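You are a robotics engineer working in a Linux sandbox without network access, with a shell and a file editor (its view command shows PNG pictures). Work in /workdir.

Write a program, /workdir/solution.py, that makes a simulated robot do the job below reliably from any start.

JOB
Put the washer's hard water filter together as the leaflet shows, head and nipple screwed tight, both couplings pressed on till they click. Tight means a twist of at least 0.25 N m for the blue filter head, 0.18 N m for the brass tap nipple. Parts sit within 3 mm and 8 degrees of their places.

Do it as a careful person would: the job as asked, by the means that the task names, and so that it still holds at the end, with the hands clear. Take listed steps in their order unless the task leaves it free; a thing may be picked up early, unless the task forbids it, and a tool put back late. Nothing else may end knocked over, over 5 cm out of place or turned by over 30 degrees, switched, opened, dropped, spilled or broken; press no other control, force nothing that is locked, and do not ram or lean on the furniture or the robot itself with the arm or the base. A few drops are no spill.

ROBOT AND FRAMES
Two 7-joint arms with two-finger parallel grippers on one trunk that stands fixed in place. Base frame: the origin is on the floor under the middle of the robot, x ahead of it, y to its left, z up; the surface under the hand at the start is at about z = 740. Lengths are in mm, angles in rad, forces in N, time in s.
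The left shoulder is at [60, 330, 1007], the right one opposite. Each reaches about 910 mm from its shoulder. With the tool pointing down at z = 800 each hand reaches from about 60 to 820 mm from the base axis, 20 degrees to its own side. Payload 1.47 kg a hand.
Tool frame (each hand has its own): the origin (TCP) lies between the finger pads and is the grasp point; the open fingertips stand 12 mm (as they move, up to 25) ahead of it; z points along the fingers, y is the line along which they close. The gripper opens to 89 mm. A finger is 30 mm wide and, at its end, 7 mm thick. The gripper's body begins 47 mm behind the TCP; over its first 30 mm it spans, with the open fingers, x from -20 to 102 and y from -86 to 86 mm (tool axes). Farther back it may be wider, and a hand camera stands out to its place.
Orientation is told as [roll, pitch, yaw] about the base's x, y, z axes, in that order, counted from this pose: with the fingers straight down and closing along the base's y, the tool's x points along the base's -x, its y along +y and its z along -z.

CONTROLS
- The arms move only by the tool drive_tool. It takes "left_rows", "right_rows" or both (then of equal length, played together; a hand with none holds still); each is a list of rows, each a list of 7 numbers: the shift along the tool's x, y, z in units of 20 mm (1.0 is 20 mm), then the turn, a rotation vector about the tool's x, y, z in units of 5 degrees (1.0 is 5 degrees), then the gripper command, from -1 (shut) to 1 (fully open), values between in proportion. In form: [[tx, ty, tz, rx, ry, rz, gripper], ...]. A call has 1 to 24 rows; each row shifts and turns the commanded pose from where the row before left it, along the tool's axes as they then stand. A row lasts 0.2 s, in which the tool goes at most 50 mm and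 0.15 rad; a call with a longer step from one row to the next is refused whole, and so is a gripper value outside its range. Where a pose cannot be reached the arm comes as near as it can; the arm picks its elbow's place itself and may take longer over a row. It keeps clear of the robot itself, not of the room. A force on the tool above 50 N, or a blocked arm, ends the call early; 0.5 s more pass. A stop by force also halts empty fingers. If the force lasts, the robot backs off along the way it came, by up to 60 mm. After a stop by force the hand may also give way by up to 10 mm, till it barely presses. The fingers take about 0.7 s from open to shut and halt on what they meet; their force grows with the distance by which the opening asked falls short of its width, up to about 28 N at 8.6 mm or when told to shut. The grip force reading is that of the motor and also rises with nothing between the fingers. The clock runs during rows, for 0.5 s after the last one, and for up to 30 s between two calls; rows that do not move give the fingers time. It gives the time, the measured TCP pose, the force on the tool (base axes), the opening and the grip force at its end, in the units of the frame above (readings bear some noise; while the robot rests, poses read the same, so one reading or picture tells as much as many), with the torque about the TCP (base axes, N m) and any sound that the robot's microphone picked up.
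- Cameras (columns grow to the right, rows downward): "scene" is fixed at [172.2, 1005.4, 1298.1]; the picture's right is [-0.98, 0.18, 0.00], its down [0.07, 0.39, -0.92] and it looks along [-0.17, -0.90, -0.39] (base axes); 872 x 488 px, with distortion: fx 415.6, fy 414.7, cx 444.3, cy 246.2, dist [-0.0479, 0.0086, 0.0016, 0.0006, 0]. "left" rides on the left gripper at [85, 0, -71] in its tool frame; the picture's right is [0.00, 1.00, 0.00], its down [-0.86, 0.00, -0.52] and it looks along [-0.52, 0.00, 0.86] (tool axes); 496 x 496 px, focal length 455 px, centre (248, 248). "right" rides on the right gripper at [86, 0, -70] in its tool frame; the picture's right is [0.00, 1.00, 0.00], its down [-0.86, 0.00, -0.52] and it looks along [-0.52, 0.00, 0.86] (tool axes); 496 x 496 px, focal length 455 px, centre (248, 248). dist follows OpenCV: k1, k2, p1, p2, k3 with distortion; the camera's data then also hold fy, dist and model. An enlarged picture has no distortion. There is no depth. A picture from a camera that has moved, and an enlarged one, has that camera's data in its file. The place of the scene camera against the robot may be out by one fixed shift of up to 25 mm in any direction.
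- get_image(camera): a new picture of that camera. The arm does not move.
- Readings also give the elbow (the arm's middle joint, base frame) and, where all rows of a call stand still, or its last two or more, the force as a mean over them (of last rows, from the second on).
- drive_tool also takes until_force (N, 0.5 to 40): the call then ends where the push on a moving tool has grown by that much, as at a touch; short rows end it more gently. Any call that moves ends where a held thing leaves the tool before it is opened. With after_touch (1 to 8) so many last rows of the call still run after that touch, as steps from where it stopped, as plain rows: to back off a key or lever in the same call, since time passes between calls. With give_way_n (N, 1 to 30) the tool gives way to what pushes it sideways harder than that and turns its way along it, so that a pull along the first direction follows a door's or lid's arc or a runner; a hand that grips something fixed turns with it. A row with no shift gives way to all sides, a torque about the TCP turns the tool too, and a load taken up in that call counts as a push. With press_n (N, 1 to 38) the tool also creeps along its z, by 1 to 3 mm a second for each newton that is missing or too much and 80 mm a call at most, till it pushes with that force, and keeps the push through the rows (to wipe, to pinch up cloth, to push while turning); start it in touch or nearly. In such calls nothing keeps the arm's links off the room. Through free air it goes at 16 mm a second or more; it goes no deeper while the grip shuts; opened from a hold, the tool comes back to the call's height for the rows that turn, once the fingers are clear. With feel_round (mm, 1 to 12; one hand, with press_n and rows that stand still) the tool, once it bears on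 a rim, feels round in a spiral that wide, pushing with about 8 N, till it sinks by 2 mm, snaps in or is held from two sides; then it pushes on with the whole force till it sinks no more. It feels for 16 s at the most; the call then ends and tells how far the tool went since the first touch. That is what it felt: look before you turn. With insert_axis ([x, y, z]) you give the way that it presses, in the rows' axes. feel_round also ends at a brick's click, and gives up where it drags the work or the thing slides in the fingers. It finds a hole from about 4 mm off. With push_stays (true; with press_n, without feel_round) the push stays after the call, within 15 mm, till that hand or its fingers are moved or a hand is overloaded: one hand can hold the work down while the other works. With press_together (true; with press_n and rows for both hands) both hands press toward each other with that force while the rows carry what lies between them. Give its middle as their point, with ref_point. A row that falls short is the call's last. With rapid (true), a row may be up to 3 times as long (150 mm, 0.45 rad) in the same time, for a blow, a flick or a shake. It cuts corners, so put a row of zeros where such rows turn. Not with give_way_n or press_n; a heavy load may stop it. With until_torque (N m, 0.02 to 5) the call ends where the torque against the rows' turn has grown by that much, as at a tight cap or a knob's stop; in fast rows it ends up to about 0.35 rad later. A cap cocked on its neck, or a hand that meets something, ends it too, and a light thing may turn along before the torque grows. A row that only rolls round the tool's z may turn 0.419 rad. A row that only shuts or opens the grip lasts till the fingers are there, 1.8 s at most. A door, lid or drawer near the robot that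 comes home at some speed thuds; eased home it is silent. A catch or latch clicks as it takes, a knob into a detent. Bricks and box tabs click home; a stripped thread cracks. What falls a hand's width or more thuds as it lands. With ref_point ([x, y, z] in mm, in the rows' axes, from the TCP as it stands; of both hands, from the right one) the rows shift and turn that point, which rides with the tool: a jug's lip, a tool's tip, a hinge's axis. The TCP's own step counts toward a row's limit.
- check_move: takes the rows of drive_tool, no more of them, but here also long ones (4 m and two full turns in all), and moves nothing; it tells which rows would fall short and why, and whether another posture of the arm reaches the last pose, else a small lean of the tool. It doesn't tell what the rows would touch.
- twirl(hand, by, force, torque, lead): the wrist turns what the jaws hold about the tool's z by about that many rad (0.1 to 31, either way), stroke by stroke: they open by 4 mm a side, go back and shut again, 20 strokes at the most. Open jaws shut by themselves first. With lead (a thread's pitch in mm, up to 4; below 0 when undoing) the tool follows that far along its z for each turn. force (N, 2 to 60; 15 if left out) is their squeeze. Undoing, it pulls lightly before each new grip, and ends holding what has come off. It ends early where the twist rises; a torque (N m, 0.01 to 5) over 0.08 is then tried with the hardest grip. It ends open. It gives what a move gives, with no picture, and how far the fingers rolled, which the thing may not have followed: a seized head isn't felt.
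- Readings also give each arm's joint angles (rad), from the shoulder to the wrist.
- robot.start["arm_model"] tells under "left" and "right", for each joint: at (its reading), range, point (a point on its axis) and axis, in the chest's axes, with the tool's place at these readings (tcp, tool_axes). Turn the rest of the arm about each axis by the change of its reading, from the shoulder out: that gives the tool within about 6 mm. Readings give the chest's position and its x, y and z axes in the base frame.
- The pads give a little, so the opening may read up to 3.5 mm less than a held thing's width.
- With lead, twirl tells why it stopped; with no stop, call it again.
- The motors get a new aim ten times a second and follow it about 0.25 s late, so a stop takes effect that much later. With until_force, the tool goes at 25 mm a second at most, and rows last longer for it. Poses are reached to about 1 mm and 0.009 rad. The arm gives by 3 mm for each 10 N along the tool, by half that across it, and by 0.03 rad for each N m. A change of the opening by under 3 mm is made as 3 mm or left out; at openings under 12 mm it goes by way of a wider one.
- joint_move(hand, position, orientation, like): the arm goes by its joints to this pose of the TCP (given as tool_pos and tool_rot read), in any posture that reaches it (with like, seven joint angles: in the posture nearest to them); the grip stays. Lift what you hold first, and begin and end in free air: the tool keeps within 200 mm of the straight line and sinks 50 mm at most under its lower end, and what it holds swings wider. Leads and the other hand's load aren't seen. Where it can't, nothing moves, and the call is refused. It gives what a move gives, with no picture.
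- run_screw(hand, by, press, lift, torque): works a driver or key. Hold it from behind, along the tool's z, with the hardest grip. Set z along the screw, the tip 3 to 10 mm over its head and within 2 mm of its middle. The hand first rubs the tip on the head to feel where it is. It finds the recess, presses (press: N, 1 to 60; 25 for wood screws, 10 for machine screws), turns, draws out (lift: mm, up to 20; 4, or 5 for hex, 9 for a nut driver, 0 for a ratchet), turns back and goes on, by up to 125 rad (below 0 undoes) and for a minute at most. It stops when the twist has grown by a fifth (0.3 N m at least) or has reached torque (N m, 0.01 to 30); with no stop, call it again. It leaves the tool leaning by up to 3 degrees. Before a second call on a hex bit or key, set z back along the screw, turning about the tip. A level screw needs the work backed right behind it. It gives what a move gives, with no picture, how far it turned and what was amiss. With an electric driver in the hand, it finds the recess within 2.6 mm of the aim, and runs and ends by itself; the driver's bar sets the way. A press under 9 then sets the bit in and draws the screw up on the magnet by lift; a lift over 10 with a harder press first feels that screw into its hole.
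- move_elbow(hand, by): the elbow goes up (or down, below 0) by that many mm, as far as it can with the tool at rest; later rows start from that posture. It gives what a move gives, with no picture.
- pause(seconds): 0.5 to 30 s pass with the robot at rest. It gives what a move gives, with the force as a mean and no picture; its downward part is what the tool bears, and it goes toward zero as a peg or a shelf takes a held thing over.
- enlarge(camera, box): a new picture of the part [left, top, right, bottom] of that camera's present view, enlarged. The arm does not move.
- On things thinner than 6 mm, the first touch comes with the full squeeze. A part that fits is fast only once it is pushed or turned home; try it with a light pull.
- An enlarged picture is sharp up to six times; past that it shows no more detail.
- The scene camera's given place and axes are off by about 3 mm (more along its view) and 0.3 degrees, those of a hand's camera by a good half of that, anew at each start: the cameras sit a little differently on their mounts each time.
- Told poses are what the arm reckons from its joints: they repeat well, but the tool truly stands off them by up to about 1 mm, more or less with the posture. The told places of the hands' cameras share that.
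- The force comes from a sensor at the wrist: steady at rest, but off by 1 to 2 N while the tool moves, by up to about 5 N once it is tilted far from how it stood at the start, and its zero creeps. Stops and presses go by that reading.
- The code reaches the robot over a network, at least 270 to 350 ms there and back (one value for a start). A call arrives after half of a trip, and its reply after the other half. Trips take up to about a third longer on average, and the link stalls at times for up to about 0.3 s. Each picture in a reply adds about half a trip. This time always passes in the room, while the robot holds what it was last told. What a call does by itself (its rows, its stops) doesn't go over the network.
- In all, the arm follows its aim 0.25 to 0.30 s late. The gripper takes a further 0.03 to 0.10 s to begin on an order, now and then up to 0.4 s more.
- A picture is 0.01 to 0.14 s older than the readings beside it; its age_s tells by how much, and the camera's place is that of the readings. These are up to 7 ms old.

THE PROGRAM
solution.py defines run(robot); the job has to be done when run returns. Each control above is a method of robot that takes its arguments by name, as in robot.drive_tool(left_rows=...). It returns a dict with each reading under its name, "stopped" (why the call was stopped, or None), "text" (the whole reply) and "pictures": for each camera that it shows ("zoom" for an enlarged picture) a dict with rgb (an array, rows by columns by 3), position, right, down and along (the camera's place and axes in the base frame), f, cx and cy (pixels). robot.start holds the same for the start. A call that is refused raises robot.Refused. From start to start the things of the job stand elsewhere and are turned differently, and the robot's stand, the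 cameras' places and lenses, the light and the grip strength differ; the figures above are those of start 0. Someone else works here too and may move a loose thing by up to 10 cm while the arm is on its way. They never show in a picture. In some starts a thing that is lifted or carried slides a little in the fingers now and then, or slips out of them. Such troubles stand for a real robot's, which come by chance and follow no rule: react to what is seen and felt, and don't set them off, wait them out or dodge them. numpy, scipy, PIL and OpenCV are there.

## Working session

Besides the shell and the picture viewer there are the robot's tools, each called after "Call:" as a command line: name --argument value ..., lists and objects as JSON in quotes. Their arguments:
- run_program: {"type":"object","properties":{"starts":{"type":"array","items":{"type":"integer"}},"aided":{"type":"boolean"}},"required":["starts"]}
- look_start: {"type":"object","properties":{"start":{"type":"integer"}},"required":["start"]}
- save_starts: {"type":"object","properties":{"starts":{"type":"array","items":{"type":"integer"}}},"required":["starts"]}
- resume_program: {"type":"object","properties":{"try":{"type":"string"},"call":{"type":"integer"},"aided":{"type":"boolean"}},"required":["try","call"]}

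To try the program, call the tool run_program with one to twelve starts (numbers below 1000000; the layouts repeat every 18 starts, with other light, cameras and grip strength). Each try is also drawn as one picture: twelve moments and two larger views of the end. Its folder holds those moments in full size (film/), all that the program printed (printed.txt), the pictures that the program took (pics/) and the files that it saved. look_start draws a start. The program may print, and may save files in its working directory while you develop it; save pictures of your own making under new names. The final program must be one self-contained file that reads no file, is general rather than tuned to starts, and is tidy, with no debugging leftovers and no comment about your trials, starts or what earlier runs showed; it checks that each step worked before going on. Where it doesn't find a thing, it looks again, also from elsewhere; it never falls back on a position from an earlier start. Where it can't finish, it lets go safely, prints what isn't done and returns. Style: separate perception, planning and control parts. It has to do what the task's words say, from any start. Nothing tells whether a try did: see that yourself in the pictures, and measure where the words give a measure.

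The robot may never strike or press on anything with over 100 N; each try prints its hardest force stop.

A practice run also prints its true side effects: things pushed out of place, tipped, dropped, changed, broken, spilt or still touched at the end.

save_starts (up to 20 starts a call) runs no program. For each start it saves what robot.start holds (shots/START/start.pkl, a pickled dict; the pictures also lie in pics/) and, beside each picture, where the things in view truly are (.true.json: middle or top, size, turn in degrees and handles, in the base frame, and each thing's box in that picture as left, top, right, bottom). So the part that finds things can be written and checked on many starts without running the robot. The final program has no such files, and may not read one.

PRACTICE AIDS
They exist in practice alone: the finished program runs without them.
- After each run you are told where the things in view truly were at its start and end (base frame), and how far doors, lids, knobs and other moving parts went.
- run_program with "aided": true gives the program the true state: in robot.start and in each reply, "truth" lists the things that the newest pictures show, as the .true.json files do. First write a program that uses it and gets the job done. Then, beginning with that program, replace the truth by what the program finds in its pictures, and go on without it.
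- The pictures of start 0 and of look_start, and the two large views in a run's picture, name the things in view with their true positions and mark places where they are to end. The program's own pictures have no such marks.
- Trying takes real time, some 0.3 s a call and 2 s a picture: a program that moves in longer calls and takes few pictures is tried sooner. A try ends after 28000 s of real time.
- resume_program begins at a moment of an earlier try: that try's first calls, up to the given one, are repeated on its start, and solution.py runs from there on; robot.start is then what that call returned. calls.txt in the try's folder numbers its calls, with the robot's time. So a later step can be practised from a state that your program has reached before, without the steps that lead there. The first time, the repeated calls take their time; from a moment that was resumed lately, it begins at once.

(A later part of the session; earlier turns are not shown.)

Call:
run_program --starts '[294,295,296,297,298,299,284,285,286,287,288,289]' --aided true

```text
start 294: the program ran to its end; ended at 383 s after 144 calls; force stops 0; side effects: none; picture: runs/058_start294/film.png
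truly, at the start (base frame, mm): clear filter bowl middle [630.0, -109.0, 791.0], turned -92.0 degrees; steel strainer middle [452.0, -100.0, 746.0], turned 119.0 degrees; white pleated cartridge middle [676.0, -233.0, 758.0], turned -46.0 degrees; green divider middle [581.0, 12.0, 746.0], turned -169.0 degrees; orange descaler cartridge middle [466.0, -175.0, 753.0], turned -162.0 degrees; black sealing ring middle [700.0, 13.0, 755.0], turned -91.0 degrees; red screen washer middle [508.0, -76.0, 747.0], turned -164.0 degrees; blue filter head middle [661.0, -382.0, 755.0], turned -74.0 degrees; brass tap nipple middle [543.0, -197.0, 754.0], turned -12.0 degrees; yellow hose coupling middle [708.0, -163.0, 752.0], turned 178.0 degrees; grey hose coupling middle [454.0, -358.0, 752.0], turned 86.0 degrees; wooden ring rest middle [700.0, 13.0, 746.0], turned -91.0 degrees
truly, at the end (base frame, mm): clear filter bowl middle [489.0, 77.0, 791.0], turned 77.0 degrees; steel strainer middle [452.0, -100.0, 746.0], turned 119.0 degrees; white pleated cartridge middle [676.0, -233.0, 758.0], turned -46.0 degrees; green divider middle [581.0, 12.0, 746.0], turned -169.0 degrees; orange descaler cartridge middle [466.0, -175.0, 753.0], turned -162.0 degrees; black sealing ring middle [485.0, 57.0, 828.0], turned -63.0 degrees; red screen washer middle [508.0, -76.0, 747.0], turned -164.0 degrees; blue filter head middle [661.0, -382.0, 755.0], turned -74.0 degrees; brass tap nipple middle [543.0, -197.0, 754.0], turned -12.0 degrees; yellow hose coupling middle [708.0, -163.0, 752.0], turned 178.0 degrees; grey hose coupling middle [454.0, -358.0, 752.0], turned 86.0 degrees; wooden ring rest middle [699.0, 14.0, 746.0], turned -91.0 degrees
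DROP part [-124.9  -82.7   55. ]
Trying again: no way to lay the sealing ring flat.
FITTED

start 295: the program ran to its end; ended at 358 s after 136 calls; force stops 0; side effects: none; picture: runs/058_start295/film.png
truly, at the start (base frame, mm): clear filter bowl middle [551.0, -101.0, 791.0], turned 41.0 degrees; steel strainer middle [428.0, -184.0, 746.0], turned 60.0 degrees; white pleated cartridge middle [589.0, 191.0, 758.0], turned -177.0 degrees; green divider middle [382.0, 59.0, 746.0], turned -66.0 degrees; orange descaler cartridge middle [669.0, -173.0, 753.0], turned 135.0 degrees; black sealing ring middle [717.0, 7.0, 755.0], turned -120.0 degrees; red screen washer middle [373.0, -126.0, 747.0], turned 120.0 degrees; blue filter head middle [537.0, 30.0, 755.0], turned 124.0 degrees; brass tap nipple middle [748.0, -89.0, 754.0], turned 107.0 degrees; yellow hose coupling middle [558.0, -245.0, 752.0], turned 148.0 degrees; grey hose coupling middle [549.0, -403.0, 752.0], turned 104.0 degrees
truly, at the end (base frame, mm): clear filter bowl middle [445.0, -21.0, 791.0], turned 73.0 degrees; steel strainer middle [429.0, -183.0, 746.0], turned 57.0 degrees; white pleated cartridge middle [589.0, 191.0, 758.0], turned -177.0 degrees; green divider middle [382.0, 59.0, 746.0], turned -66.0 degrees; orange descaler cartridge middle [669.0, -173.0, 753.0], turned 135.0 degrees; black sealing ring middle [439.0, -40.0, 828.0], turned 0.0 degrees; red screen washer middle [373.0, -126.0, 747.0], turned 120.0 degrees; blue filter head middle [537.0, 30.0, 755.0], turned 124.0 degrees; brass tap nipple middle [748.0, -89.0, 754.0], turned 107.0 degrees; yellow hose coupling middle [558.0, -245.0, 752.0], turned 148.0 degrees; grey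 hose coupling middle [549.0, -403.0, 752.0], turned 104.0 degrees; wooden ring rest middle [715.0, 8.0, 746.0], turned -120.0 degrees
DROP part [-131.1  -44.7   55. ]
FITTED

start 296: the program ran to its end; ended at 236 s after 108 calls; force stops 0; side effects: none; picture: runs/058_start296/film.png
truly, at the start (base frame, mm): clear filter bowl middle [521.0, -108.0, 791.0], turned -37.0 degrees; steel strainer middle [558.0, 8.0, 746.0], turned 129.0 degrees; white pleated cartridge middle [495.0, 92.0, 758.0], turned 153.0 degrees; green divider middle [734.0, -261.0, 746.0], turned -144.0 degrees; orange descaler cartridge middle [668.0, -148.0, 753.0], turned 153.0 degrees; black sealing ring middle [622.0, 102.0, 755.0], turned -98.0 degrees; red screen washer middle [744.0, -356.0, 747.0], turned -15.0 degrees; blue filter head middle [631.0, -274.0, 755.0], turned 87.0 degrees; brass tap nipple middle [756.0, -174.0, 754.0], turned -119.0 degrees; yellow hose coupling middle [738.0, -93.0, 752.0], turned 1.0 degrees; grey hose coupling middle [505.0, -295.0, 752.0], turned -115.0 degrees; wooden ring rest middle [622.0, 102.0, 746.0], turned -98.0 degrees
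truly, at the end (base frame, mm): clear filter bowl middle [508.0, -99.0, 791.0], turned 77.0 degrees; steel strainer middle [558.0, 8.0, 746.0], turned 129.0 degrees; white pleated cartridge middle [495.0, 92.0, 758.0], turned 153.0 degrees; green divider middle [734.0, -261.0, 746.0], turned -144.0 degrees; orange descaler cartridge middle [668.0, -148.0, 753.0], turned 153.0 degrees; black sealing ring middle [503.0, -118.0, 828.0], turned -179.0 degrees; blue filter head middle [631.0, -274.0, 755.0], turned 87.0 degrees; brass tap nipple middle [756.0, -174.0, 754.0], turned -119.0 degrees; yellow hose coupling middle [738.0, -93.0, 752.0], turned 1.0 degrees; grey hose coupling middle [505.0, -295.0, 752.0], turned -115.0 degrees; wooden ring rest middle [622.0, 101.0, 746.0], turned -98.0 degrees
DROP base [ 60.7 -30.9  45. ]
Trying again: the sealing ring has slipped.
FITTED

start 297: the program ran to its end; ended at 290 s after 129 calls; force stops 0; side effects: none; picture: runs/058_start297/film.png
truly, at the start (base frame, mm): clear filter bowl middle [473.0, -362.0, 791.0], turned 57.0 degrees; steel strainer middle [448.0, 104.0, 746.0], turned 106.0 degrees; white pleated cartridge middle [400.0, -25.0, 758.0], turned 108.0 degrees; green divider middle [521.0, -232.0, 746.0], turned -121.0 degrees; orange descaler cartridge middle [585.0, 201.0, 753.0], turned -41.0 degrees; black sealing ring middle [607.0, 67.0, 755.0], turned -74.0 degrees; red screen washer middle [454.0, 16.0, 747.0], turned -67.0 degrees; blue filter head middle [615.0, -146.0, 755.0], turned 11.0 degrees; brass tap nipple middle [543.0, -75.0, 754.0], turned 125.0 degrees; yellow hose coupling middle [407.0, -156.0, 752.0], turned 172.0 degrees; grey hose coupling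 middle [527.0, -170.0, 752.0], turned -109.0 degrees; wooden ring rest middle [607.0, 67.0, 746.0], turned -74.0 degrees
truly, at the end (base frame, mm): clear filter bowl middle [388.0, 197.0, 791.0], turned 76.0 degrees; steel strainer middle [448.0, 104.0, 746.0], turned 106.0 degrees; white pleated cartridge middle [400.0, -25.0, 758.0], turned 108.0 degrees; orange descaler cartridge middle [585.0, 201.0, 753.0], turned -41.0 degrees; black sealing ring middle [383.0, 177.0, 828.0], turned -5.0 degrees; red screen washer middle [454.0, 16.0, 747.0], turned -67.0 degrees; blue filter head middle [615.0, -146.0, 755.0], turned 11.0 degrees; brass tap nipple middle [543.0, -75.0, 754.0], turned 125.0 degrees; yellow hose coupling middle [407.0, -156.0, 752.0], turned 172.0 degrees; grey hose coupling middle [527.0, -170.0, 752.0], turned -109.0 degrees; white guide roller middle [590.0, 420.0, 748.0], turned -90.0 degrees; wooden ring rest middle [605.0, 67.0, 746.0], turned -71.0 degrees; white guide roller middle [590.0, 470.0, 748.0], turned -90.0 degrees; white guide roller middle [590.0, 520.0, 748.0], turned -90.0 degrees
DROP base [52.  42.5 45. ]
FITTED

start 298: the program ran to its end; ended at 1079 s after 308 calls; force stops 0; side effects: none; picture: runs/058_start298/film.png
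truly, at the start (base frame, mm): clear filter bowl middle [637.0, 179.0, 791.0], turned 166.0 degrees; steel strainer middle [435.0, 157.0, 746.0], turned -30.0 degrees; white pleated cartridge middle [536.0, -108.0, 758.0], turned 129.0 degrees; green divider middle [412.0, -23.0, 746.0], turned 111.0 degrees; orange descaler cartridge middle [494.0, -12.0, 753.0], turned 57.0 degrees; black sealing ring middle [635.0, -16.0, 755.0], turned -104.0 degrees; red screen washer middle [463.0, 73.0, 747.0], turned -126.0 degrees; blue filter head middle [623.0, -174.0, 755.0], turned -144.0 degrees; brass tap nipple middle [459.0, -261.0, 754.0], turned 17.0 degrees; yellow hose coupling middle [588.0, -357.0, 752.0], turned -156.0 degrees; grey hose coupling middle [575.0, -436.0, 752.0], turned -103.0 degrees; wooden ring rest middle [635.0, -16.0, 746.0], turned -104.0 degrees
truly, at the end (base frame, mm): clear filter bowl middle [432.0, -125.0, 791.0], turned 51.0 degrees; steel strainer middle [435.0, 157.0, 746.0], turned -30.0 degrees; white pleated cartridge middle [536.0, -108.0, 758.0], turned 129.0 degrees; green divider middle [412.0, -23.0, 746.0], turned 111.0 degrees; orange descaler cartridge middle [494.0, -12.0, 753.0], turned 57.0 degrees; black sealing ring middle [420.0, -70.0, 750.0], turned -175.0 degrees; red screen washer middle [463.0, 73.0, 747.0], turned -126.0 degrees; blue filter head middle [623.0, -174.0, 755.0], turned -144.0 degrees; brass tap nipple middle [459.0, -261.0, 754.0], turned 17.0 degrees; yellow hose coupling middle [588.0, -357.0, 752.0], turned -156.0 degrees; wooden ring rest middle [635.0, -16.0, 746.0], turned -104.0 degrees; leaflet middle [841.0, -114.0, 873.0], turned -82.0 degrees
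Trying again: the filter bowl has slipped.
DROP rest [215.3 -60.5  35. ]
Trying again: the fingers missed the sealing ring.
Trying again: the sealing ring is not where it was.
Trying again: the filter bowl met something where it was to stand.
Trying again: the sealing ring is nowhere to be seen.
Trying again: the sealing ring is nowhere to be seen.
Trying again: the sealing ring has slipped.
Trying again: the fingers missed the sealing ring.
FAILED too many tries

start 299: the program ran to its end; ended at 1856 s after 413 calls; force stops 0; side effects: none; picture: runs/058_start299/film.png
truly, at the start (base frame, mm): clear filter bowl middle [349.0, -226.0, 791.0], turned 73.0 degrees; steel strainer middle [267.0, -239.0, 746.0], turned -102.0 degrees; white pleated cartridge middle [553.0, -189.0, 758.0], turned 146.0 degrees; green divider middle [369.0, -92.0, 746.0], turned -137.0 degrees; orange descaler cartridge middle [469.0, -84.0, 753.0], turned -89.0 degrees; black sealing ring middle [569.0, -9.0, 755.0], turned -90.0 degrees; red screen washer middle [353.0, -395.0, 747.0], turned -34.0 degrees; blue filter head middle [555.0, -413.0, 755.0], turned -121.0 degrees; brass tap nipple middle [412.0, -336.0, 754.0], turned 72.0 degrees; yellow hose coupling middle [436.0, -194.0, 752.0], turned 163.0 degrees; grey hose coupling middle [282.0, -346.0, 752.0], turned 144.0 degrees; wooden ring rest middle [569.0, -9.0, 746.0], turned -90.0 degrees; leaflet middle [755.0, -161.0, 873.0], turned -90.0 degrees
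truly, at the end (base frame, mm): clear filter bowl middle [443.0, 60.0, 791.0], turned 75.0 degrees; steel strainer middle [267.0, -239.0, 746.0], turned -102.0 degrees; white pleated cartridge middle [553.0, -189.0, 758.0], turned 146.0 degrees; green divider middle [369.0, -92.0, 746.0], turned -137.0 degrees; orange descaler cartridge middle [469.0, -84.0, 753.0], turned -89.0 degrees; black sealing ring middle [470.0, -93.0, 757.0], turned -32.0 degrees; red screen washer middle [353.0, -395.0, 747.0], turned -34.0 degrees; blue filter head middle [555.0, -413.0, 755.0], turned -121.0 degrees; brass tap nipple middle [412.0, -336.0, 754.0], turned 72.0 degrees; yellow hose coupling middle [436.0, -194.0, 752.0], turned 163.0 degrees; grey hose coupling middle [282.0, -346.0, 752.0], turned 144.0 degrees; wooden ring rest middle [569.0, -10.0, 746.0], turned -90.0 degrees
DROP part [-137.1  -62.9   55. ]
Trying again: the sealing ring is nowhere to be seen.
Trying again: the sealing ring is nowhere to be seen.
Trying again: the sealing ring is nowhere to be seen.
Trying again: the sealing ring is nowhere to be seen.
Trying again: the sealing ring is nowhere to be seen.
Trying again: the sealing ring is nowhere to be seen.
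Trying again: the sealing ring is nowhere to be seen.
FAILED too many tries

start 284: the program ran to its end; ended at 301 s after 156 calls; force stops 0; side effects: none; picture: runs/058_start284/film.png
truly, at the start (base frame, mm): clear filter bowl middle [363.0, -96.0, 791.0], turned -15.0 degrees; steel strainer middle [439.0, -242.0, 746.0], turned -74.0 degrees; white pleated cartridge middle [355.0, -5.0, 758.0], turned 7.0 degrees; green divider middle [508.0, -163.0, 746.0], turned -20.0 degrees; orange descaler cartridge middle [482.0, -54.0, 753.0], turned -169.0 degrees; black sealing ring middle [630.0, 86.0, 755.0], turned -117.0 degrees; red screen washer middle [582.0, -204.0, 747.0], turned -148.0 degrees; blue filter head middle [627.0, -280.0, 755.0], turned -86.0 degrees; brass tap nipple middle [608.0, -106.0, 754.0], turned -15.0 degrees; yellow hose coupling middle [335.0, -396.0, 752.0], turned -118.0 degrees; grey hose coupling middle [370.0, -199.0, 752.0], turned 150.0 degrees; wooden ring rest middle [630.0, 86.0, 746.0], turned -117.0 degrees
truly, at the end (base frame, mm): clear filter bowl middle [444.0, 100.0, 791.0], turned 78.0 degrees; steel strainer middle [439.0, -242.0, 746.0], turned -74.0 degrees; white pleated cartridge middle [355.0, -5.0, 758.0], turned 7.0 degrees; green divider middle [508.0, -163.0, 746.0], turned -20.0 degrees; orange descaler cartridge middle [482.0, -54.0, 753.0], turned -169.0 degrees; black sealing ring middle [440.0, 81.0, 828.0], turned -156.0 degrees; red screen washer middle [582.0, -204.0, 747.0], turned -148.0 degrees; blue filter head middle [627.0, -280.0, 755.0], turned -86.0 degrees; brass tap nipple middle [608.0, -106.0, 754.0], turned -15.0 degrees; yellow hose coupling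 middle [335.0, -396.0, 752.0], turned -118.0 degrees; grey hose coupling middle [370.0, -199.0, 752.0], turned 150.0 degrees; wooden ring rest middle [630.0, 87.0, 746.0], turned -117.0 degrees; white guide roller middle [590.0, 420.0, 748.0], turned -90.0 degrees; white guide roller middle [590.0, 470.0, 748.0], turned -90.0 degrees; black spacer middle [645.0, 465.0, 749.0], turned -90.0 degrees; white guide roller middle [590.0, 520.0, 748.0], turned -90.0 degrees
DROP base [89.2 14.4 45. ]
Trying again: the sealing ring sat askew.
FITTED

start 285: the program ran to its end; ended at 326 s after 164 calls; force stops 0; side effects: none; picture: runs/058_start285/film.png
truly, at the start (base frame, mm): clear filter bowl middle [563.0, -153.0, 791.0], turned 83.0 degrees; steel strainer middle [388.0, -145.0, 746.0], turned 91.0 degrees; white pleated cartridge middle [531.0, 224.0, 758.0], turned 39.0 degrees; green divider middle [407.0, -210.0, 746.0], turned -133.0 degrees; orange descaler cartridge middle [652.0, -81.0, 753.0], turned -39.0 degrees; black sealing ring middle [646.0, 10.0, 755.0], turned -61.0 degrees; red screen washer middle [510.0, -366.0, 747.0], turned 88.0 degrees; blue filter head middle [425.0, -47.0, 755.0], turned -168.0 degrees; brass tap nipple middle [640.0, -240.0, 754.0], turned -24.0 degrees; yellow hose coupling middle [506.0, -305.0, 752.0], turned -113.0 degrees; grey hose coupling middle [645.0, -316.0, 752.0], turned -40.0 degrees; wooden ring rest middle [646.0, 10.0, 746.0], turned -61.0 degrees; leaflet middle [864.0, -77.0, 873.0], turned -93.0 degrees
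truly, at the end (base frame, mm): clear filter bowl middle [445.0, 91.0, 791.0], turned 86.0 degrees; steel strainer middle [388.0, -145.0, 746.0], turned 91.0 degrees; white pleated cartridge middle [531.0, 224.0, 758.0], turned 39.0 degrees; green divider middle [407.0, -210.0, 746.0], turned -133.0 degrees; orange descaler cartridge middle [652.0, -81.0, 753.0], turned -39.0 degrees; black sealing ring middle [444.0, 70.0, 828.0], turned -120.0 degrees; red screen washer middle [510.0, -366.0, 747.0], turned 88.0 degrees; blue filter head middle [425.0, -47.0, 755.0], turned -168.0 degrees; brass tap nipple middle [640.0, -240.0, 754.0], turned -24.0 degrees; yellow hose coupling middle [506.0, -305.0, 752.0], turned -113.0 degrees; grey hose coupling middle [645.0, -316.0, 752.0], turned -40.0 degrees; wooden ring rest middle [645.0, 12.0, 746.0], turned -61.0 degrees; white guide roller middle [640.0, 420.0, 748.0], turned -90.0 degrees; white guide roller middle [640.0, 470.0, 748.0], turned -90.0 degrees
DROP rest [  32.8 -208.6   35. ]
Trying again: the fingers met something on their way to the sealing ring.
Trying again: the sealing ring sat askew.
FITTED

start 286: the program ran to its end; ended at 296 s after 134 calls; force stops 0; side effects: none; picture: runs/058_start286/film.png
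truly, at the start (base frame, mm): clear filter bowl middle [569.0, -373.0, 791.0], turned -110.0 degrees; steel strainer middle [374.0, -199.0, 746.0], turned 130.0 degrees; white pleated cartridge middle [378.0, 74.0, 758.0], turned -22.0 degrees; green divider middle [295.0, -79.0, 746.0], turned -161.0 degrees; orange descaler cartridge middle [486.0, -158.0, 753.0], turned -66.0 degrees; black sealing ring middle [480.0, 33.0, 755.0], turned -94.0 degrees; red screen washer middle [356.0, -317.0, 747.0], turned -84.0 degrees; blue filter head middle [421.0, -69.0, 755.0], turned 68.0 degrees; brass tap nipple middle [282.0, -387.0, 754.0], turned -13.0 degrees; yellow hose coupling middle [440.0, -272.0, 752.0], turned -65.0 degrees; grey hose coupling middle [528.0, -52.0, 752.0], turned -144.0 degrees; wooden ring rest middle [480.0, 33.0, 746.0], turned -94.0 degrees; leaflet middle [795.0, -67.0, 873.0], turned -77.0 degrees
truly, at the end (base frame, mm): clear filter bowl middle [366.0, 201.0, 791.0], turned 77.0 degrees; white pleated cartridge middle [378.0, 74.0, 758.0], turned -22.0 degrees; green divider middle [295.0, -79.0, 746.0], turned -161.0 degrees; orange descaler cartridge middle [486.0, -158.0, 753.0], turned -66.0 degrees; black sealing ring middle [361.0, 182.0, 828.0], turned -42.0 degrees; blue filter head middle [421.0, -69.0, 755.0], turned 68.0 degrees; grey hose coupling middle [528.0, -52.0, 752.0], turned -144.0 degrees; wooden ring rest middle [479.0, 34.0, 746.0], turned -91.0 degrees; white guide roller middle [540.0, 420.0, 748.0], turned -90.0 degrees; white guide roller middle [540.0, 470.0, 748.0], turned -90.0 degrees; white guide roller middle [540.0, 520.0, 748.0], turned -90.0 degrees; black spacer middle [595.0, 465.0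, 749.0], turned -90.0 degrees
DROP rest [ -75.7 -131.8   35. ]
Trying again: the sealing ring has slipped.
FITTED

start 287: the program ran to its end; ended at 839 s after 222 calls; force stops 0; side effects: none; picture: runs/058_start287/film.png
truly, at the start (base frame, mm): clear filter bowl middle [402.0, -53.0, 791.0], turned -22.0 degrees; steel strainer middle [407.0, -204.0, 746.0], turned -70.0 degrees; white pleated cartridge middle [397.0, 179.0, 758.0], turned 128.0 degrees; green divider middle [495.0, 106.0, 746.0], turned 16.0 degrees; orange descaler cartridge middle [634.0, -99.0, 753.0], turned -28.0 degrees; black sealing ring middle [583.0, 34.0, 755.0], turned -98.0 degrees; red screen washer middle [604.0, -272.0, 747.0], turned -65.0 degrees; blue filter head middle [527.0, -403.0, 755.0], turned 49.0 degrees; brass tap nipple middle [476.0, -263.0, 754.0], turned -26.0 degrees; yellow hose coupling middle [557.0, -186.0, 752.0], turned 151.0 degrees; grey hose coupling middle [556.0, -114.0, 752.0], turned -76.0 degrees; wooden ring rest middle [583.0, 34.0, 746.0], turned -98.0 degrees; white guide roller middle [590.0, 420.0, 748.0], turned -90.0 degrees; leaflet middle [780.0, -45.0, 873.0], turned -88.0 degrees
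truly, at the end (base frame, mm): clear filter bowl middle [448.0, -21.0, 791.0], turned 75.0 degrees; steel strainer middle [407.0, -204.0, 746.0], turned -70.0 degrees; white pleated cartridge middle [397.0, 179.0, 758.0], turned 128.0 degrees; green divider middle [495.0, 106.0, 746.0], turned 16.0 degrees; orange descaler cartridge middle [634.0, -99.0, 753.0], turned -28.0 degrees; black sealing ring middle [544.0, -114.0, 750.0], turned 150.0 degrees; red screen washer middle [604.0, -272.0, 747.0], turned -65.0 degrees; brass tap nipple middle [476.0, -263.0, 754.0], turned -26.0 degrees; yellow hose coupling middle [557.0, -186.0, 752.0], turned 151.0 degrees; grey hose coupling middle [556.0, -114.0, 752.0], turned -76.0 degrees; wooden ring rest middle [584.0, 33.0, 746.0], turned -99.0 degrees
DROP part [ -46.8 -105.4   55. ]
Trying again: no way to lay the sealing ring flat.
Trying again: no way to lay the sealing ring flat.
Trying again: no way to lay the sealing ring flat.
Trying again: no way to lay the sealing ring flat.
Trying again: no way to lay the sealing ring flat.
Trying again: no way to lay the sealing ring flat.
Trying again: no way to lay the sealing ring flat.
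FAILED too many tries

start 288: the program ran to its end; ended at 294 s after 150 calls; force stops 0; side effects: none; picture: runs/058_start288/film.png
truly, at the start (base frame, mm): clear filter bowl middle [519.0, -184.0, 791.0], turned 158.0 degrees; steel strainer middle [378.0, -144.0, 746.0], turned 96.0 degrees; white pleated cartridge middle [436.0, -304.0, 758.0], turned -18.0 degrees; green divider middle [726.0, 39.0, 746.0], turned 151.0 degrees; orange descaler cartridge middle [394.0, 40.0, 753.0], turned -152.0 degrees; black sealing ring middle [543.0, -73.0, 755.0], turned -83.0 degrees; red screen washer middle [549.0, -495.0, 747.0], turned 160.0 degrees; blue filter head middle [634.0, -202.0, 755.0], turned -14.0 degrees; brass tap nipple middle [356.0, -380.0, 754.0], turned 145.0 degrees; yellow hose coupling middle [373.0, -299.0, 752.0], turned -140.0 degrees; grey hose coupling middle [439.0, -394.0, 752.0], turned -134.0 degrees; wooden ring rest middle [543.0, -73.0, 746.0], turned -83.0 degrees
truly, at the end (base frame, mm): clear filter bowl middle [509.0, 58.0, 791.0], turned 75.0 degrees; steel strainer middle [378.0, -144.0, 746.0], turned 96.0 degrees; white pleated cartridge middle [436.0, -304.0, 758.0], turned -18.0 degrees; green divider middle [726.0, 39.0, 746.0], turned 151.0 degrees; orange descaler cartridge middle [394.0, 40.0, 753.0], turned -152.0 degrees; black sealing ring middle [504.0, 39.0, 828.0], turned -64.0 degrees; blue filter head middle [634.0, -202.0, 755.0], turned -14.0 degrees; brass tap nipple middle [356.0, -380.0, 754.0], turned 145.0 degrees; yellow hose coupling middle [373.0, -299.0, 752.0], turned -140.0 degrees; grey hose coupling middle [439.0, -394.0, 752.0], turned -134.0 degrees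; white guide roller middle [590.0, 320.0, 748.0], turned -90.0 degrees; wooden ring rest middle [542.0, -73.0, 746.0], turned -83.0 degrees; white guide roller middle [590.0, 370.0, 748.0], turned -90.0 degrees; black spacer middle [645.0, 365.0, 749.0], turned -90.0 degrees; white guide roller middle [590.0, 420.0, 748.0], turned -90.0 degrees; wing nut middle [702.0, 335.0, 750.0], turned -75.0 degrees
DROP base [ 89.9 -25.6  45. ]
Trying again: the sealing ring sat askew.
FITTED

start 289: the program ran to its end; ended at 828 s after 229 calls; force stops 0; side effects: none; picture: runs/058_start289/film.png
truly, at the start (base frame, mm): clear filter bowl middle [410.0, -29.0, 791.0], turned 119.0 degrees; steel strainer middle [657.0, -140.0, 746.0], turned -144.0 degrees; white pleated cartridge middle [466.0, 210.0, 758.0], turned -83.0 degrees; green divider middle [405.0, -309.0, 746.0], turned -61.0 degrees; orange descaler cartridge middle [448.0, 105.0, 753.0], turned 14.0 degrees; black sealing ring middle [554.0, 54.0, 755.0], turned -90.0 degrees; red screen washer middle [561.0, -92.0, 747.0], turned -81.0 degrees; blue filter head middle [521.0, -156.0, 755.0], turned -173.0 degrees; brass tap nipple middle [390.0, -167.0, 754.0], turned -122.0 degrees; yellow hose coupling middle [489.0, -326.0, 752.0], turned -106.0 degrees; grey hose coupling middle [615.0, -241.0, 752.0], turned -144.0 degrees; wooden ring rest middle [554.0, 54.0, 746.0], turned -90.0 degrees
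truly, at the end (base frame, mm): clear filter bowl middle [424.0, -20.0, 791.0], turned 75.0 degrees; steel strainer middle [657.0, -140.0, 746.0], turned -144.0 degrees; white pleated cartridge middle [466.0, 210.0, 758.0], turned -83.0 degrees; green divider middle [405.0, -309.0, 746.0], turned -61.0 degrees; orange descaler cartridge middle [448.0, 105.0, 753.0], turned 14.0 degrees; black sealing ring middle [378.0, -171.0, 757.0], turned -65.0 degrees; red screen washer middle [561.0, -92.0, 747.0], turned -81.0 degrees; blue filter head middle [521.0, -156.0, 755.0], turned -173.0 degrees; brass tap nipple middle [396.0, -170.0, 754.0], turned -38.0 degrees; yellow hose coupling middle [489.0, -326.0, 752.0], turned -106.0 degrees; grey hose coupling middle [615.0, -241.0, 752.0], turned -144.0 degrees
DROP part [-132.    24.7   55. ]
Trying again: no way to lay the sealing ring flat.
Trying again: no way to lay the sealing ring flat.
Trying again: no way to lay the sealing ring flat.
Trying again: no way to lay the sealing ring flat.
Trying again: no way to lay the sealing ring flat.
Trying again: no way to lay the sealing ring flat.
Trying again: no way to lay the sealing ring flat.
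FAILED too many tries
```

```bash
cd /workdir && wc -l src/*.py && cat dev/build.sh && ls runs | tail -15
```

```text
   129 src/0_head.py
   296 src/1_parts.py
   558 src/2_perception.py
   644 src/3_planning.py
   645 src/4_control.py
   164 src/5_job.py
  2436 total
#!/bin/bash
# usage: build.sh [tries]  (no argument: the clean program)
cd /workdir; cat src/[0-5]_*.py > solution.py
if [ -n "$1" ]; then cat dev/trace.py >> solution.py; echo "_TRIES = $1" >> solution.py; fi
python3 -c "import ast,sys; ast.parse(open('/workdir/solution.py').read())" && wc -l solution.py
055_start308
056_start287
057_start288
058_start284
058_start285
058_start286
058_start287
058_start288
058_start289
058_start294
058_start295
058_start296
058_start297
058_start298
058_start299
```

```bash
cd /workdir && cat src/0_head.py src/1_parts.py
```

```text
"""Put the washer's hard water filter together, in the order of its leaflet.

Sections: geometry, the parts, perception, planning, control, the job.
Lengths are in mm and angles in rad; places are in the base frame unless said otherwise.
"""
from collections import Counter
from contextlib import suppress
from dataclasses import dataclass, field, replace
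from functools import cached_property, lru_cache
from itertools import cycle, islice, product
from operator import attrgetter

import cv2
import numpy as np
from scipy import ndimage
from scipy.optimize import least_squares
from scipy.spatial.transform import Rotation

# =====================================================================================
# Geometry
# =====================================================================================

TABLE = 740.0
UP = np.array([0.0, 0.0, 1.0])
TOOL_DOWN = np.diag([-1.0, 1.0, -1.0])
DEG = np.pi / 180
HEADINGS = np.arange(0, 360, 15) * DEG


class Trouble(Exception):
    """Something did not go as planned; the step may be tried again."""


class NoWay(Trouble):
    """The planner finds no way to do it."""


class Hidden(Trouble):
    """What marks a seat does not show in the picture."""


class Replan(Trouble):
    """A close look showed a thing otherwise than it was planned for."""


def unit(v):
    v = np.asarray(v, float)
    return v / np.maximum(np.linalg.norm(v, axis=-1, keepdims=True), 1e-12)


def level(heading):
    """The level unit vector with this heading."""
    return np.array([np.cos(heading), np.sin(heading), 0.0])


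def heading_of(v):
    return float(np.arctan2(v[1], v[0]))


def wrap(angle):
    return (angle + np.pi) % (2 * np.pi) - np.pi


def at_height(point, z):
    return np.array([point[0], point[1], z], float)


def level_distance(a, b):
    return float(np.hypot(a[0] - b[0], a[1] - b[1]))


def turn(rotation_vector):
    return Rotation.from_rotvec(rotation_vector).as_matrix()


def turn_between(start, end):
    """The rotation vector, in base axes, that takes one orientation to another."""
    return Rotation.from_matrix(end @ start.T).as_rotvec()


def angle_between(a, b):
    return float(np.arccos(np.clip(unit(a) @ unit(b), -1, 1)))


@dataclass(frozen=True)
class Pose:
    """A place and an orientation, whose columns are the x, y and z axes."""

    p: np.ndarray
    R: np.ndarray

    def __matmul__(self, other):
        return Pose(self.p + self.R @ other.p, self.R @ other.R)

    def inverse(self):
        return Pose(-self.R.T @ self.p, self.R.T)

    def apply(self, points):
        return self.p + np.asarray(points, float) @ self.R.T

    def shifted(self, by):
        return Pose(self.p + by, self.R)

    def rolled(self, angle):
        return Pose(self.p, self.R @ turn(angle * UP))

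    @property
    def z(self):
        return self.R[:, 2]


def tilted(heading, tilt=0.0):
    """The orientation whose z axis leans by `tilt` from the vertical toward `heading`."""
    return turn(heading * UP) @ turn([0.0, tilt, 0.0])


def tool_axes(heading, lean=0.0, side=0.0):
    """A tool that points down with its camera toward `heading`.

    With `lean` the hand leans toward its camera, with `side` toward one of its fingers.
    """
    return tilted(heading, lean) @ turn([np.pi + side, 0.0, 0.0])


def finger_reach(opening):
    """How far the fingertips stand ahead of the TCP; they swing on parallel links."""
    return np.sqrt(55.0 ** 2 - (np.asarray(opening) / 2 - 9.04) ** 2) - 30.04


# =====================================================================================
# The parts
# =====================================================================================

PAINTS = ("blue", "green", "red", "orange", "brass", "yellow", "white", "steel", "grey", "black", "wood")
BLUE, GREEN, RED, ORANGE, BRASS, YELLOW, WHITE, STEEL, GREY, BLACK, WOOD = range(len(PAINTS))
ANY = -1


@dataclass
class Features:
    """What a shape shows to an eye: points on edges, on painted faces and just outside it."""

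    edges: np.ndarray
    tangents: np.ndarray
    faces: np.ndarray
    paints: np.ndarray
    fringe: np.ndarray

    def moved(self, pose):
        return Features(pose.apply(self.edges), self.tangents @ pose.R.T,
                        pose.apply(self.faces), self.paints, pose.apply(self.fringe))

    def kept(self, test):
        edge, face = test(self.edges), test(self.faces)
        return Features(self.edges[edge], self.tangents[edge], self.faces[face], self.paints[face],
                        self.fringe[test(self.fringe)])

    @staticmethod
    def joined(pieces):
        return Features(*(np.concatenate(arrays) for arrays in zip(*(vars(p).values() for p in pieces))))


class Solid:
    """A solid of revolution about z.

    Its outline is a loop of (radius, height, paint): outward along the bottom, up the outside
    and back. The paint is that of the face which starts at that corner.
    """

    GRID = 0.1
    STEPS = np.concatenate([np.arange(0.5, 4, 0.5), np.arange(4, 64, 1.2)])

    def __init__(self, *outline):
        self.corners = np.array([corner[:2] for corner in outline], float)
        self.paints = np.array([corner[2] for corner in outline])
        self.sides = np.roll(self.corners, -1, 0) - self.corners
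        self.normals = unit(self.sides[:, ::-1] * [1, -1])
        self.radius, self.height = self.corners.max(0)
        self.belly = self.corners[self.corners[:, 0] == self.radius, 1].mean()  # the height at which it is widest
        self.filled = np.zeros((int(self.height / self.GRID) + 20, int(self.radius / self.GRID) + 20), np.uint8)
        cv2.fillPoly(self.filled, [np.round((self.corners + [0, 1]) / self.GRID).astype(np.int32)], 1)
        self.filled = cv2.erode(self.filled, np.ones((3, 3), np.uint8))

    def contains(self, points):
        rows = np.clip((points[..., 2] + 1) / self.GRID + 0.5, 0, self.filled.shape[0] - 1)
        columns = np.minimum(np.hypot(points[..., 0], points[..., 1]) / self.GRID + 0.5, self.filled.shape[1] - 1)
        return self.filled[rows.astype(int), columns.astype(int)] > 0

    def hides(self, points, eye, steps=STEPS):
        """Which points lie behind the solid; all in its own frame."""
        return self.contains(points[:, None] + unit(eye - points)[:, None] * steps[:, None]).any(1)

    def depth_below(self, axis):
        """How far the solid reaches below its origin when its axis points this way."""
        return float(np.max(self.corners[:, 0] * np.hypot(axis[0], axis[1]) - self.corners[:, 1] * axis[2]))

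    def features(self, pose, eye):
        sight = eye - pose.p
        across = unit(np.cross(pose.z, sight + 1e-6))
        facing = Pose(pose.p, np.column_stack([np.cross(across, pose.z), across, pose.z]))
        bearing = round(angle_between(sight, pose.z) / (2 * DEG))
        return self._seen_from(bearing, round(8 * np.log(np.linalg.norm(sight)))).moved(facing)

    @lru_cache(maxsize=4000)
    def _seen_from(self, bearing, remoteness):
        eye = np.exp(remoteness / 8) * np.array([np.sin(2 * DEG * bearing) + 1e-6, 0, np.cos(2 * DEG * bearing)])
        edges, tangents = self._edges(eye)
        faces, paints = self._faces(eye)
        middle = UP * self.height / 2
        outward = unit(np.cross(tangents, eye - edges))
        outward *= np.sign(np.sum(outward * (edges - middle), 1))[:, None]
        fringe = (edges + 3 * outward)[::2]
        fringe = fringe[~self.hides(fringe, eye, np.arange(-60, 60, 1.0))]
        return Features(edges, tangents, faces, paints, fringe).kept(lambda points: ~self.hides(points, eye))

    def _facing(self, side, radius, height, angles, eye):
        return self.normals[side, 0] * (eye[0] * np.cos(angles) - radius) + self.normals[side, 1] * (eye[2] - height)

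    @staticmethod
    def around(radius, height, angles):
        return np.stack(np.broadcast_arrays(radius * np.cos(angles), radius * np.sin(angles), height), -1)

    def _edges(self, eye, spacing=1.3):
        points, tangents = [], []
        for i, (radius, height) in enumerate(self.corners):
            if radius > 1:
                angles = np.linspace(0, 2 * np.pi, int(2 * np.pi * radius / spacing), endpoint=False)
                before, after = (self._facing(side, radius, height, angles, eye) > 0 for side in (i - 1, i))
                sharp = self.normals[i - 1] @ self.normals[i] < 0.8 or self.paints[i - 1] != self.paints[i]
                angles = angles[(before ^ after) | (before & after & sharp)]
                points.append(self.around(radius, height, angles))
                tangents.append(self.around(1.0, 0.0, angles + np.pi / 2))
            (outward, upward), length = self.normals[i], np.linalg.norm(self.sides[i])
            if outward > 0.1 and length > 1.5:
                cosine = (outward * radius - upward * (eye[2] - height)) / (outward * eye[0])
                for angle in (np.arccos(cosine), -np.arccos(cosine)) if abs(cosine) < 1 else ():
                    along = self.corners[i] + np.arange(spacing / 2, length, spacing)[:, None] * unit(self.sides[i])
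                    points.append(self.around(along[:, 0], along[:, 1], angle))
                    tangents.append(self.around(*unit(self.sides[i]), np.full(len(along), angle)))
        return np.concatenate(points), np.concatenate(tangents)

    def _faces(self, eye, count=900):
        areas = (self.corners[:, 0] + self.sides[:, 0] / 2) * np.linalg.norm(self.sides, axis=1)
        chance = np.random.default_rng(0)
        side = chance.choice(len(areas), count, p=areas / areas.sum())
        radius, height = (self.corners[side] + chance.uniform(0.1, 0.9, (count, 1)) * self.sides[side]).T
        angles = chance.uniform(0, 2 * np.pi, count)
        seen = self._facing(side, radius, height, angles, eye) > chance.random(count) * np.linalg.norm(eye)
        seen &= self.paints[side] != ANY
        return self.around(radius, height, angles)[seen], self.paints[side][seen]


def bossed_disc(paint):
    return Solid((5.6, 0, paint), (19, 0, paint), (19, 2.8, paint), (9, 2.8, paint), (9, 12, paint), (5.6, 12, ANY))


def cartridge(height, paint, side):
    return Solid((6.2, 0, paint), (18.5, 0, side), (18.5, height, paint), (6.2, height, ANY),
                 (5.5, height - 1, ANY), (5.5, 1, ANY))


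def coupling(collar, body):
    return Solid((7.6, 0, collar), (13.2, 0, collar), (13.2, 17, collar), (11.1, 17, body), (11.1, 27, body),
                 (6.3, 31, body), (6.6, 36, body), (5.9, 46, body), (4, 46, ANY), (4, 18, ANY), (7.6, 18, ANY))


@dataclass(frozen=True, eq=False)
class Part:
    """A part of the filter. Its origin is the middle of its bottom face, as it is to be fitted."""

    name: str
    shape: Solid
    key_paint: int
    width: float = 0.0  # between the fingers when it is taken upright
    tips: float = 0.0  # height of the fingertips over its origin in that grip
    girth: float = 0.0  # between the fingers when it is taken lying
    lies_at: tuple = ()  # tilts at which it can rest on its side
    lands_at: tuple = ()  # tilts at which it can rest on its top, as after a fall
    reversible: bool = False


STRAINER = Part("steel strainer", bossed_disc(STEEL), STEEL, 18.0, 5.5, 38.0, (), (np.pi,))
WHITE_CARTRIDGE = Part("white cartridge", cartridge(36, WHITE, STEEL), WHITE, 37.0, 22.0, 37.0, (90 * DEG,),
                       reversible=True)
DIVIDER = Part("green divider", bossed_disc(GREEN), GREEN, 18.0, 5.5, 38.0, (), (np.pi,))
ORANGE_CARTRIDGE = Part("orange cartridge", cartridge(26, ORANGE, ORANGE), ORANGE, 37.0, 13.0, 37.0, (90 * DEG,),
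                        reversible=True)
RING = Part("sealing ring", Solid((23.8, 0, BLACK), (27.5, 0, BLACK), (27.5, 5, BLACK), (23.8, 5, BLACK)),
            BLACK, 9.0, -0.5, reversible=True)
HEAD = Part("filter head", Solid((23.5, 0, BLUE), (27.5, 0, BLUE), (27.5, 18.4, BLUE), (25.8, 20, BLUE),
                                 (14.6, 20, BLUE), (14.6, 31, BLUE), (11.2, 31, BLUE), (10.5, 30, BLUE),
                                 (10.5, 20, ANY), (0, 20, ANY), (0, 14, ANY), (23.5, 14, BLUE)),
            BLUE, 55.0, 4.0, 55.0, (), (132 * DEG, np.pi))
WASHER = Part("screen washer", Solid((0, 0, RED), (9.9, 0, RED), (9.9, 2.9, RED), (5.7, 2.9, ANY), (5.7, 11, ANY),
                                     (4.6, 13, ANY), (2.5, 14, ANY), (0, 14, ANY)),
              RED, 11.4, 5.5, 19.8, (112 * DEG,))
NIPPLE = Part("tap nipple", Solid((4, 0, BRASS), (9.9, 0, BRASS), (9.9, 11, BRASS), (14, 11, BRASS),
                                  (14, 21.6, BRASS), (7, 21.6, BRASS), (7, 36.8, BRASS), (5.8, 38, BRASS),
                                  (4, 38, ANY)),
              BRASS, 28.0, 12.0, 28.0, (92 * DEG, 114 * DEG, 70 * DEG))
YELLOW_COUPLING = Part("yellow coupling", coupling(YELLOW, STEEL), YELLOW, 22.2, 18.5, 26.4, (100 * DEG,))
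GREY_COUPLING = Part("grey coupling", coupling(GREY, GREY), GREY, 22.2, 18.5, 26.4, (100 * DEG,))

REST_HEIGHT, REST_RADIUS = 13.0, 36.0
RING_BORE, NECK_RADIUS = 23.8, 23.0
RING_WALL = 23.4  # from the ring's middle to the middle of a grip on its wall
BASE_HEIGHT, BASE_HALF_WIDTH, BASE_BACK, BASE_FRONT = 12.0, 29.0, -34.0, 74.0
SPIGOT_PLACE, SPIGOT_TOP = 56.0, 28.0
FLANGE_HEIGHT, ROD_HEIGHT, NECK_TOP, PORT_TOP = 83.0, 98.8, 102.0, 122.0
SPIGOT = Part("spigot", Solid((0, 0, ANY), (7, 0, BLUE), (7, 14.8, BLUE), (5.8, 16, BLUE), (3.8, 16, BLACK),
                              (0, 16, ANY)), WOOD)
FLANGE = Part("flange", Solid((23, 0, BLUE), (27.5, 0, BLUE), (27.5, 3, BLUE), (23, 3, ANY)), BLUE)
ROD = Part("rod", Solid((0, 0, ANY), (5, 0, ANY), (5, 1, WHITE), (3.2, 3, WHITE), (0, 3, ANY)), WHITE)
TUBE = Solid((0, 0, ANY), (23, 0, ANY), (23, 72, ANY), (0, 72, ANY))


class BowlShape:
    """The bowl: its origin is under the tube's axis and its x axis points to the spigot."""

    radius, height = 27.5, NECK_TOP

    def __init__(self):
        angles = np.linspace(0, np.pi / 2, 14)
        corners = [(BASE_FRONT, 1, 20.0), (BASE_BACK, 1, 14.0), (BASE_BACK, -1, 14.0), (BASE_FRONT, -1, 20.0)]
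        loop = np.concatenate([
            np.array([x - np.sign(x) * r, y * (BASE_HALF_WIDTH - r), 0]) + Solid.around(r, 0.0, angles + i * np.pi / 2)
            for i, (x, y, r) in enumerate(corners)])
        loop = np.vstack([loop, loop[:1]])
        lengths = np.concatenate([[0], np.cumsum(np.linalg.norm(np.diff(loop, axis=0), axis=1))])
        self.rim = np.column_stack([np.interp(np.arange(0, lengths[-1], 1.6), lengths, c) for c in loop.T])
        self.along = unit(np.roll(self.rim, -1, 0) - np.roll(self.rim, 1, 0))
        self.deck = np.array([(x, y, BASE_HEIGHT) for x in np.arange(-26, 66, 5.0) for y in np.arange(-22.5, 23, 5)])

    def features(self, pose, eye):
        eye = pose.inverse().apply(eye)
        outward = np.cross(self.along, UP)
        near = np.sum(outward * (eye - self.rim), 1) > 0
        outline = self.rim + np.where(near, 0.5, BASE_HEIGHT - 0.5)[:, None] * UP
        base = Features(outline, self.along, self.deck, np.full(len(self.deck), BLUE), (outline + 4 * outward)[::2])
        foot = UP * BASE_HEIGHT
        spigot = SPIGOT.shape.features(Pose(foot + [SPIGOT_PLACE, 0, 0], np.eye(3)), eye)
        low = Features.joined([base, replace(spigot, fringe=spigot.fringe[:0])])
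        low = low.kept(lambda points: ~TUBE.hides(points - foot, eye - foot, np.arange(0, 150, 3.0)))
        flange = FLANGE.shape.features(Pose(UP * FLANGE_HEIGHT, np.eye(3)), eye)
        return Features.joined([low, replace(flange, fringe=flange.fringe[:0])]).moved(pose)


BOWL = Part("filter bowl", BowlShape(), BLUE, 55.0, 74.0)


@dataclass(frozen=True)
class Step:
    """A step of the leaflet. The heights are those of the part's origin over the table."""

    part: Part
    mouth: float  # where it meets the rim of its seat
    lodged: float  # how far the hand can lower it without force
    home: float
    pitch: float = 0.0  # of its thread
    twist: float = 0.0  # N m to tighten it with
    clicks: bool = False

    @property
    def drops_in(self):
        """Whether the part falls into a hollow when it is let go."""
        return not (self.pitch or self.clicks or self.part is RING)


LEAFLET = (
    Step(STRAINER, NECK_TOP, NECK_TOP - STRAINER.tips, 12.0),
    Step(WHITE_CARTRIDGE, NECK_TOP, NECK_TOP - WHITE_CARTRIDGE.tips, 24.0),
    Step(DIVIDER, NECK_TOP, NECK_TOP - DIVIDER.tips, 60.0),
    Step(ORANGE_CARTRIDGE, NECK_TOP, NECK_TOP - ORANGE_CARTRIDGE.tips, 72.0),
    Step(RING, NECK_TOP, NECK_TOP - RING.tips, 86.0),
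    Step(HEAD, NECK_TOP, 100.0, 91.0, pitch=3.0, twist=0.45),
    Step(WASHER, PORT_TOP, PORT_TOP - WASHER.tips, 110.5),
    Step(NIPPLE, PORT_TOP, 120.0, 113.0, pitch=1.8, twist=0.3),
    Step(YELLOW_COUPLING, 151.0, 146.0, 135.0, clicks=True),
    Step(GREY_COUPLING, SPIGOT_TOP, 23.0, 12.0, clicks=True),
)


@dataclass(frozen=True)
class Thing:
    """A part where it is believed to be; `match` tells how well a picture bore that out."""

    part: Part
    pose: Pose
    match: float = 0.0

    @property
    def middle(self):
        return self.pose.p + self.pose.z * self.part.shape.height / 2

    @property
    def tilt(self):
        return angle_between(self.pose.z, UP)

    @property
    def upright(self):
        return self.tilt < 30 * DEG

    @property
    def capsized(self):
        return self.tilt > 125 * DEG

    @property
    def raised(self):
        """Whether a ring lies on its rest or on the bowl's base, wholly or in part."""
        return self.pose.p[2] > TABLE + REST_HEIGHT / 2 or self.propped

    @property
    def propped(self):
        """Whether this is the bowl or the ring with one side on some other thing."""
        if self.part is RING:
            return self.tilt > 6 * DEG
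        return self.part is BOWL and (self.tilt > 3 * DEG or self.pose.p[2] > TABLE + 4)

    @property
    def heading(self):
        """Where the top of a thing on the table leans to, or where the bowl's spigot is."""
        return heading_of(np.cross(self.pose.R[:, 1], UP))
```

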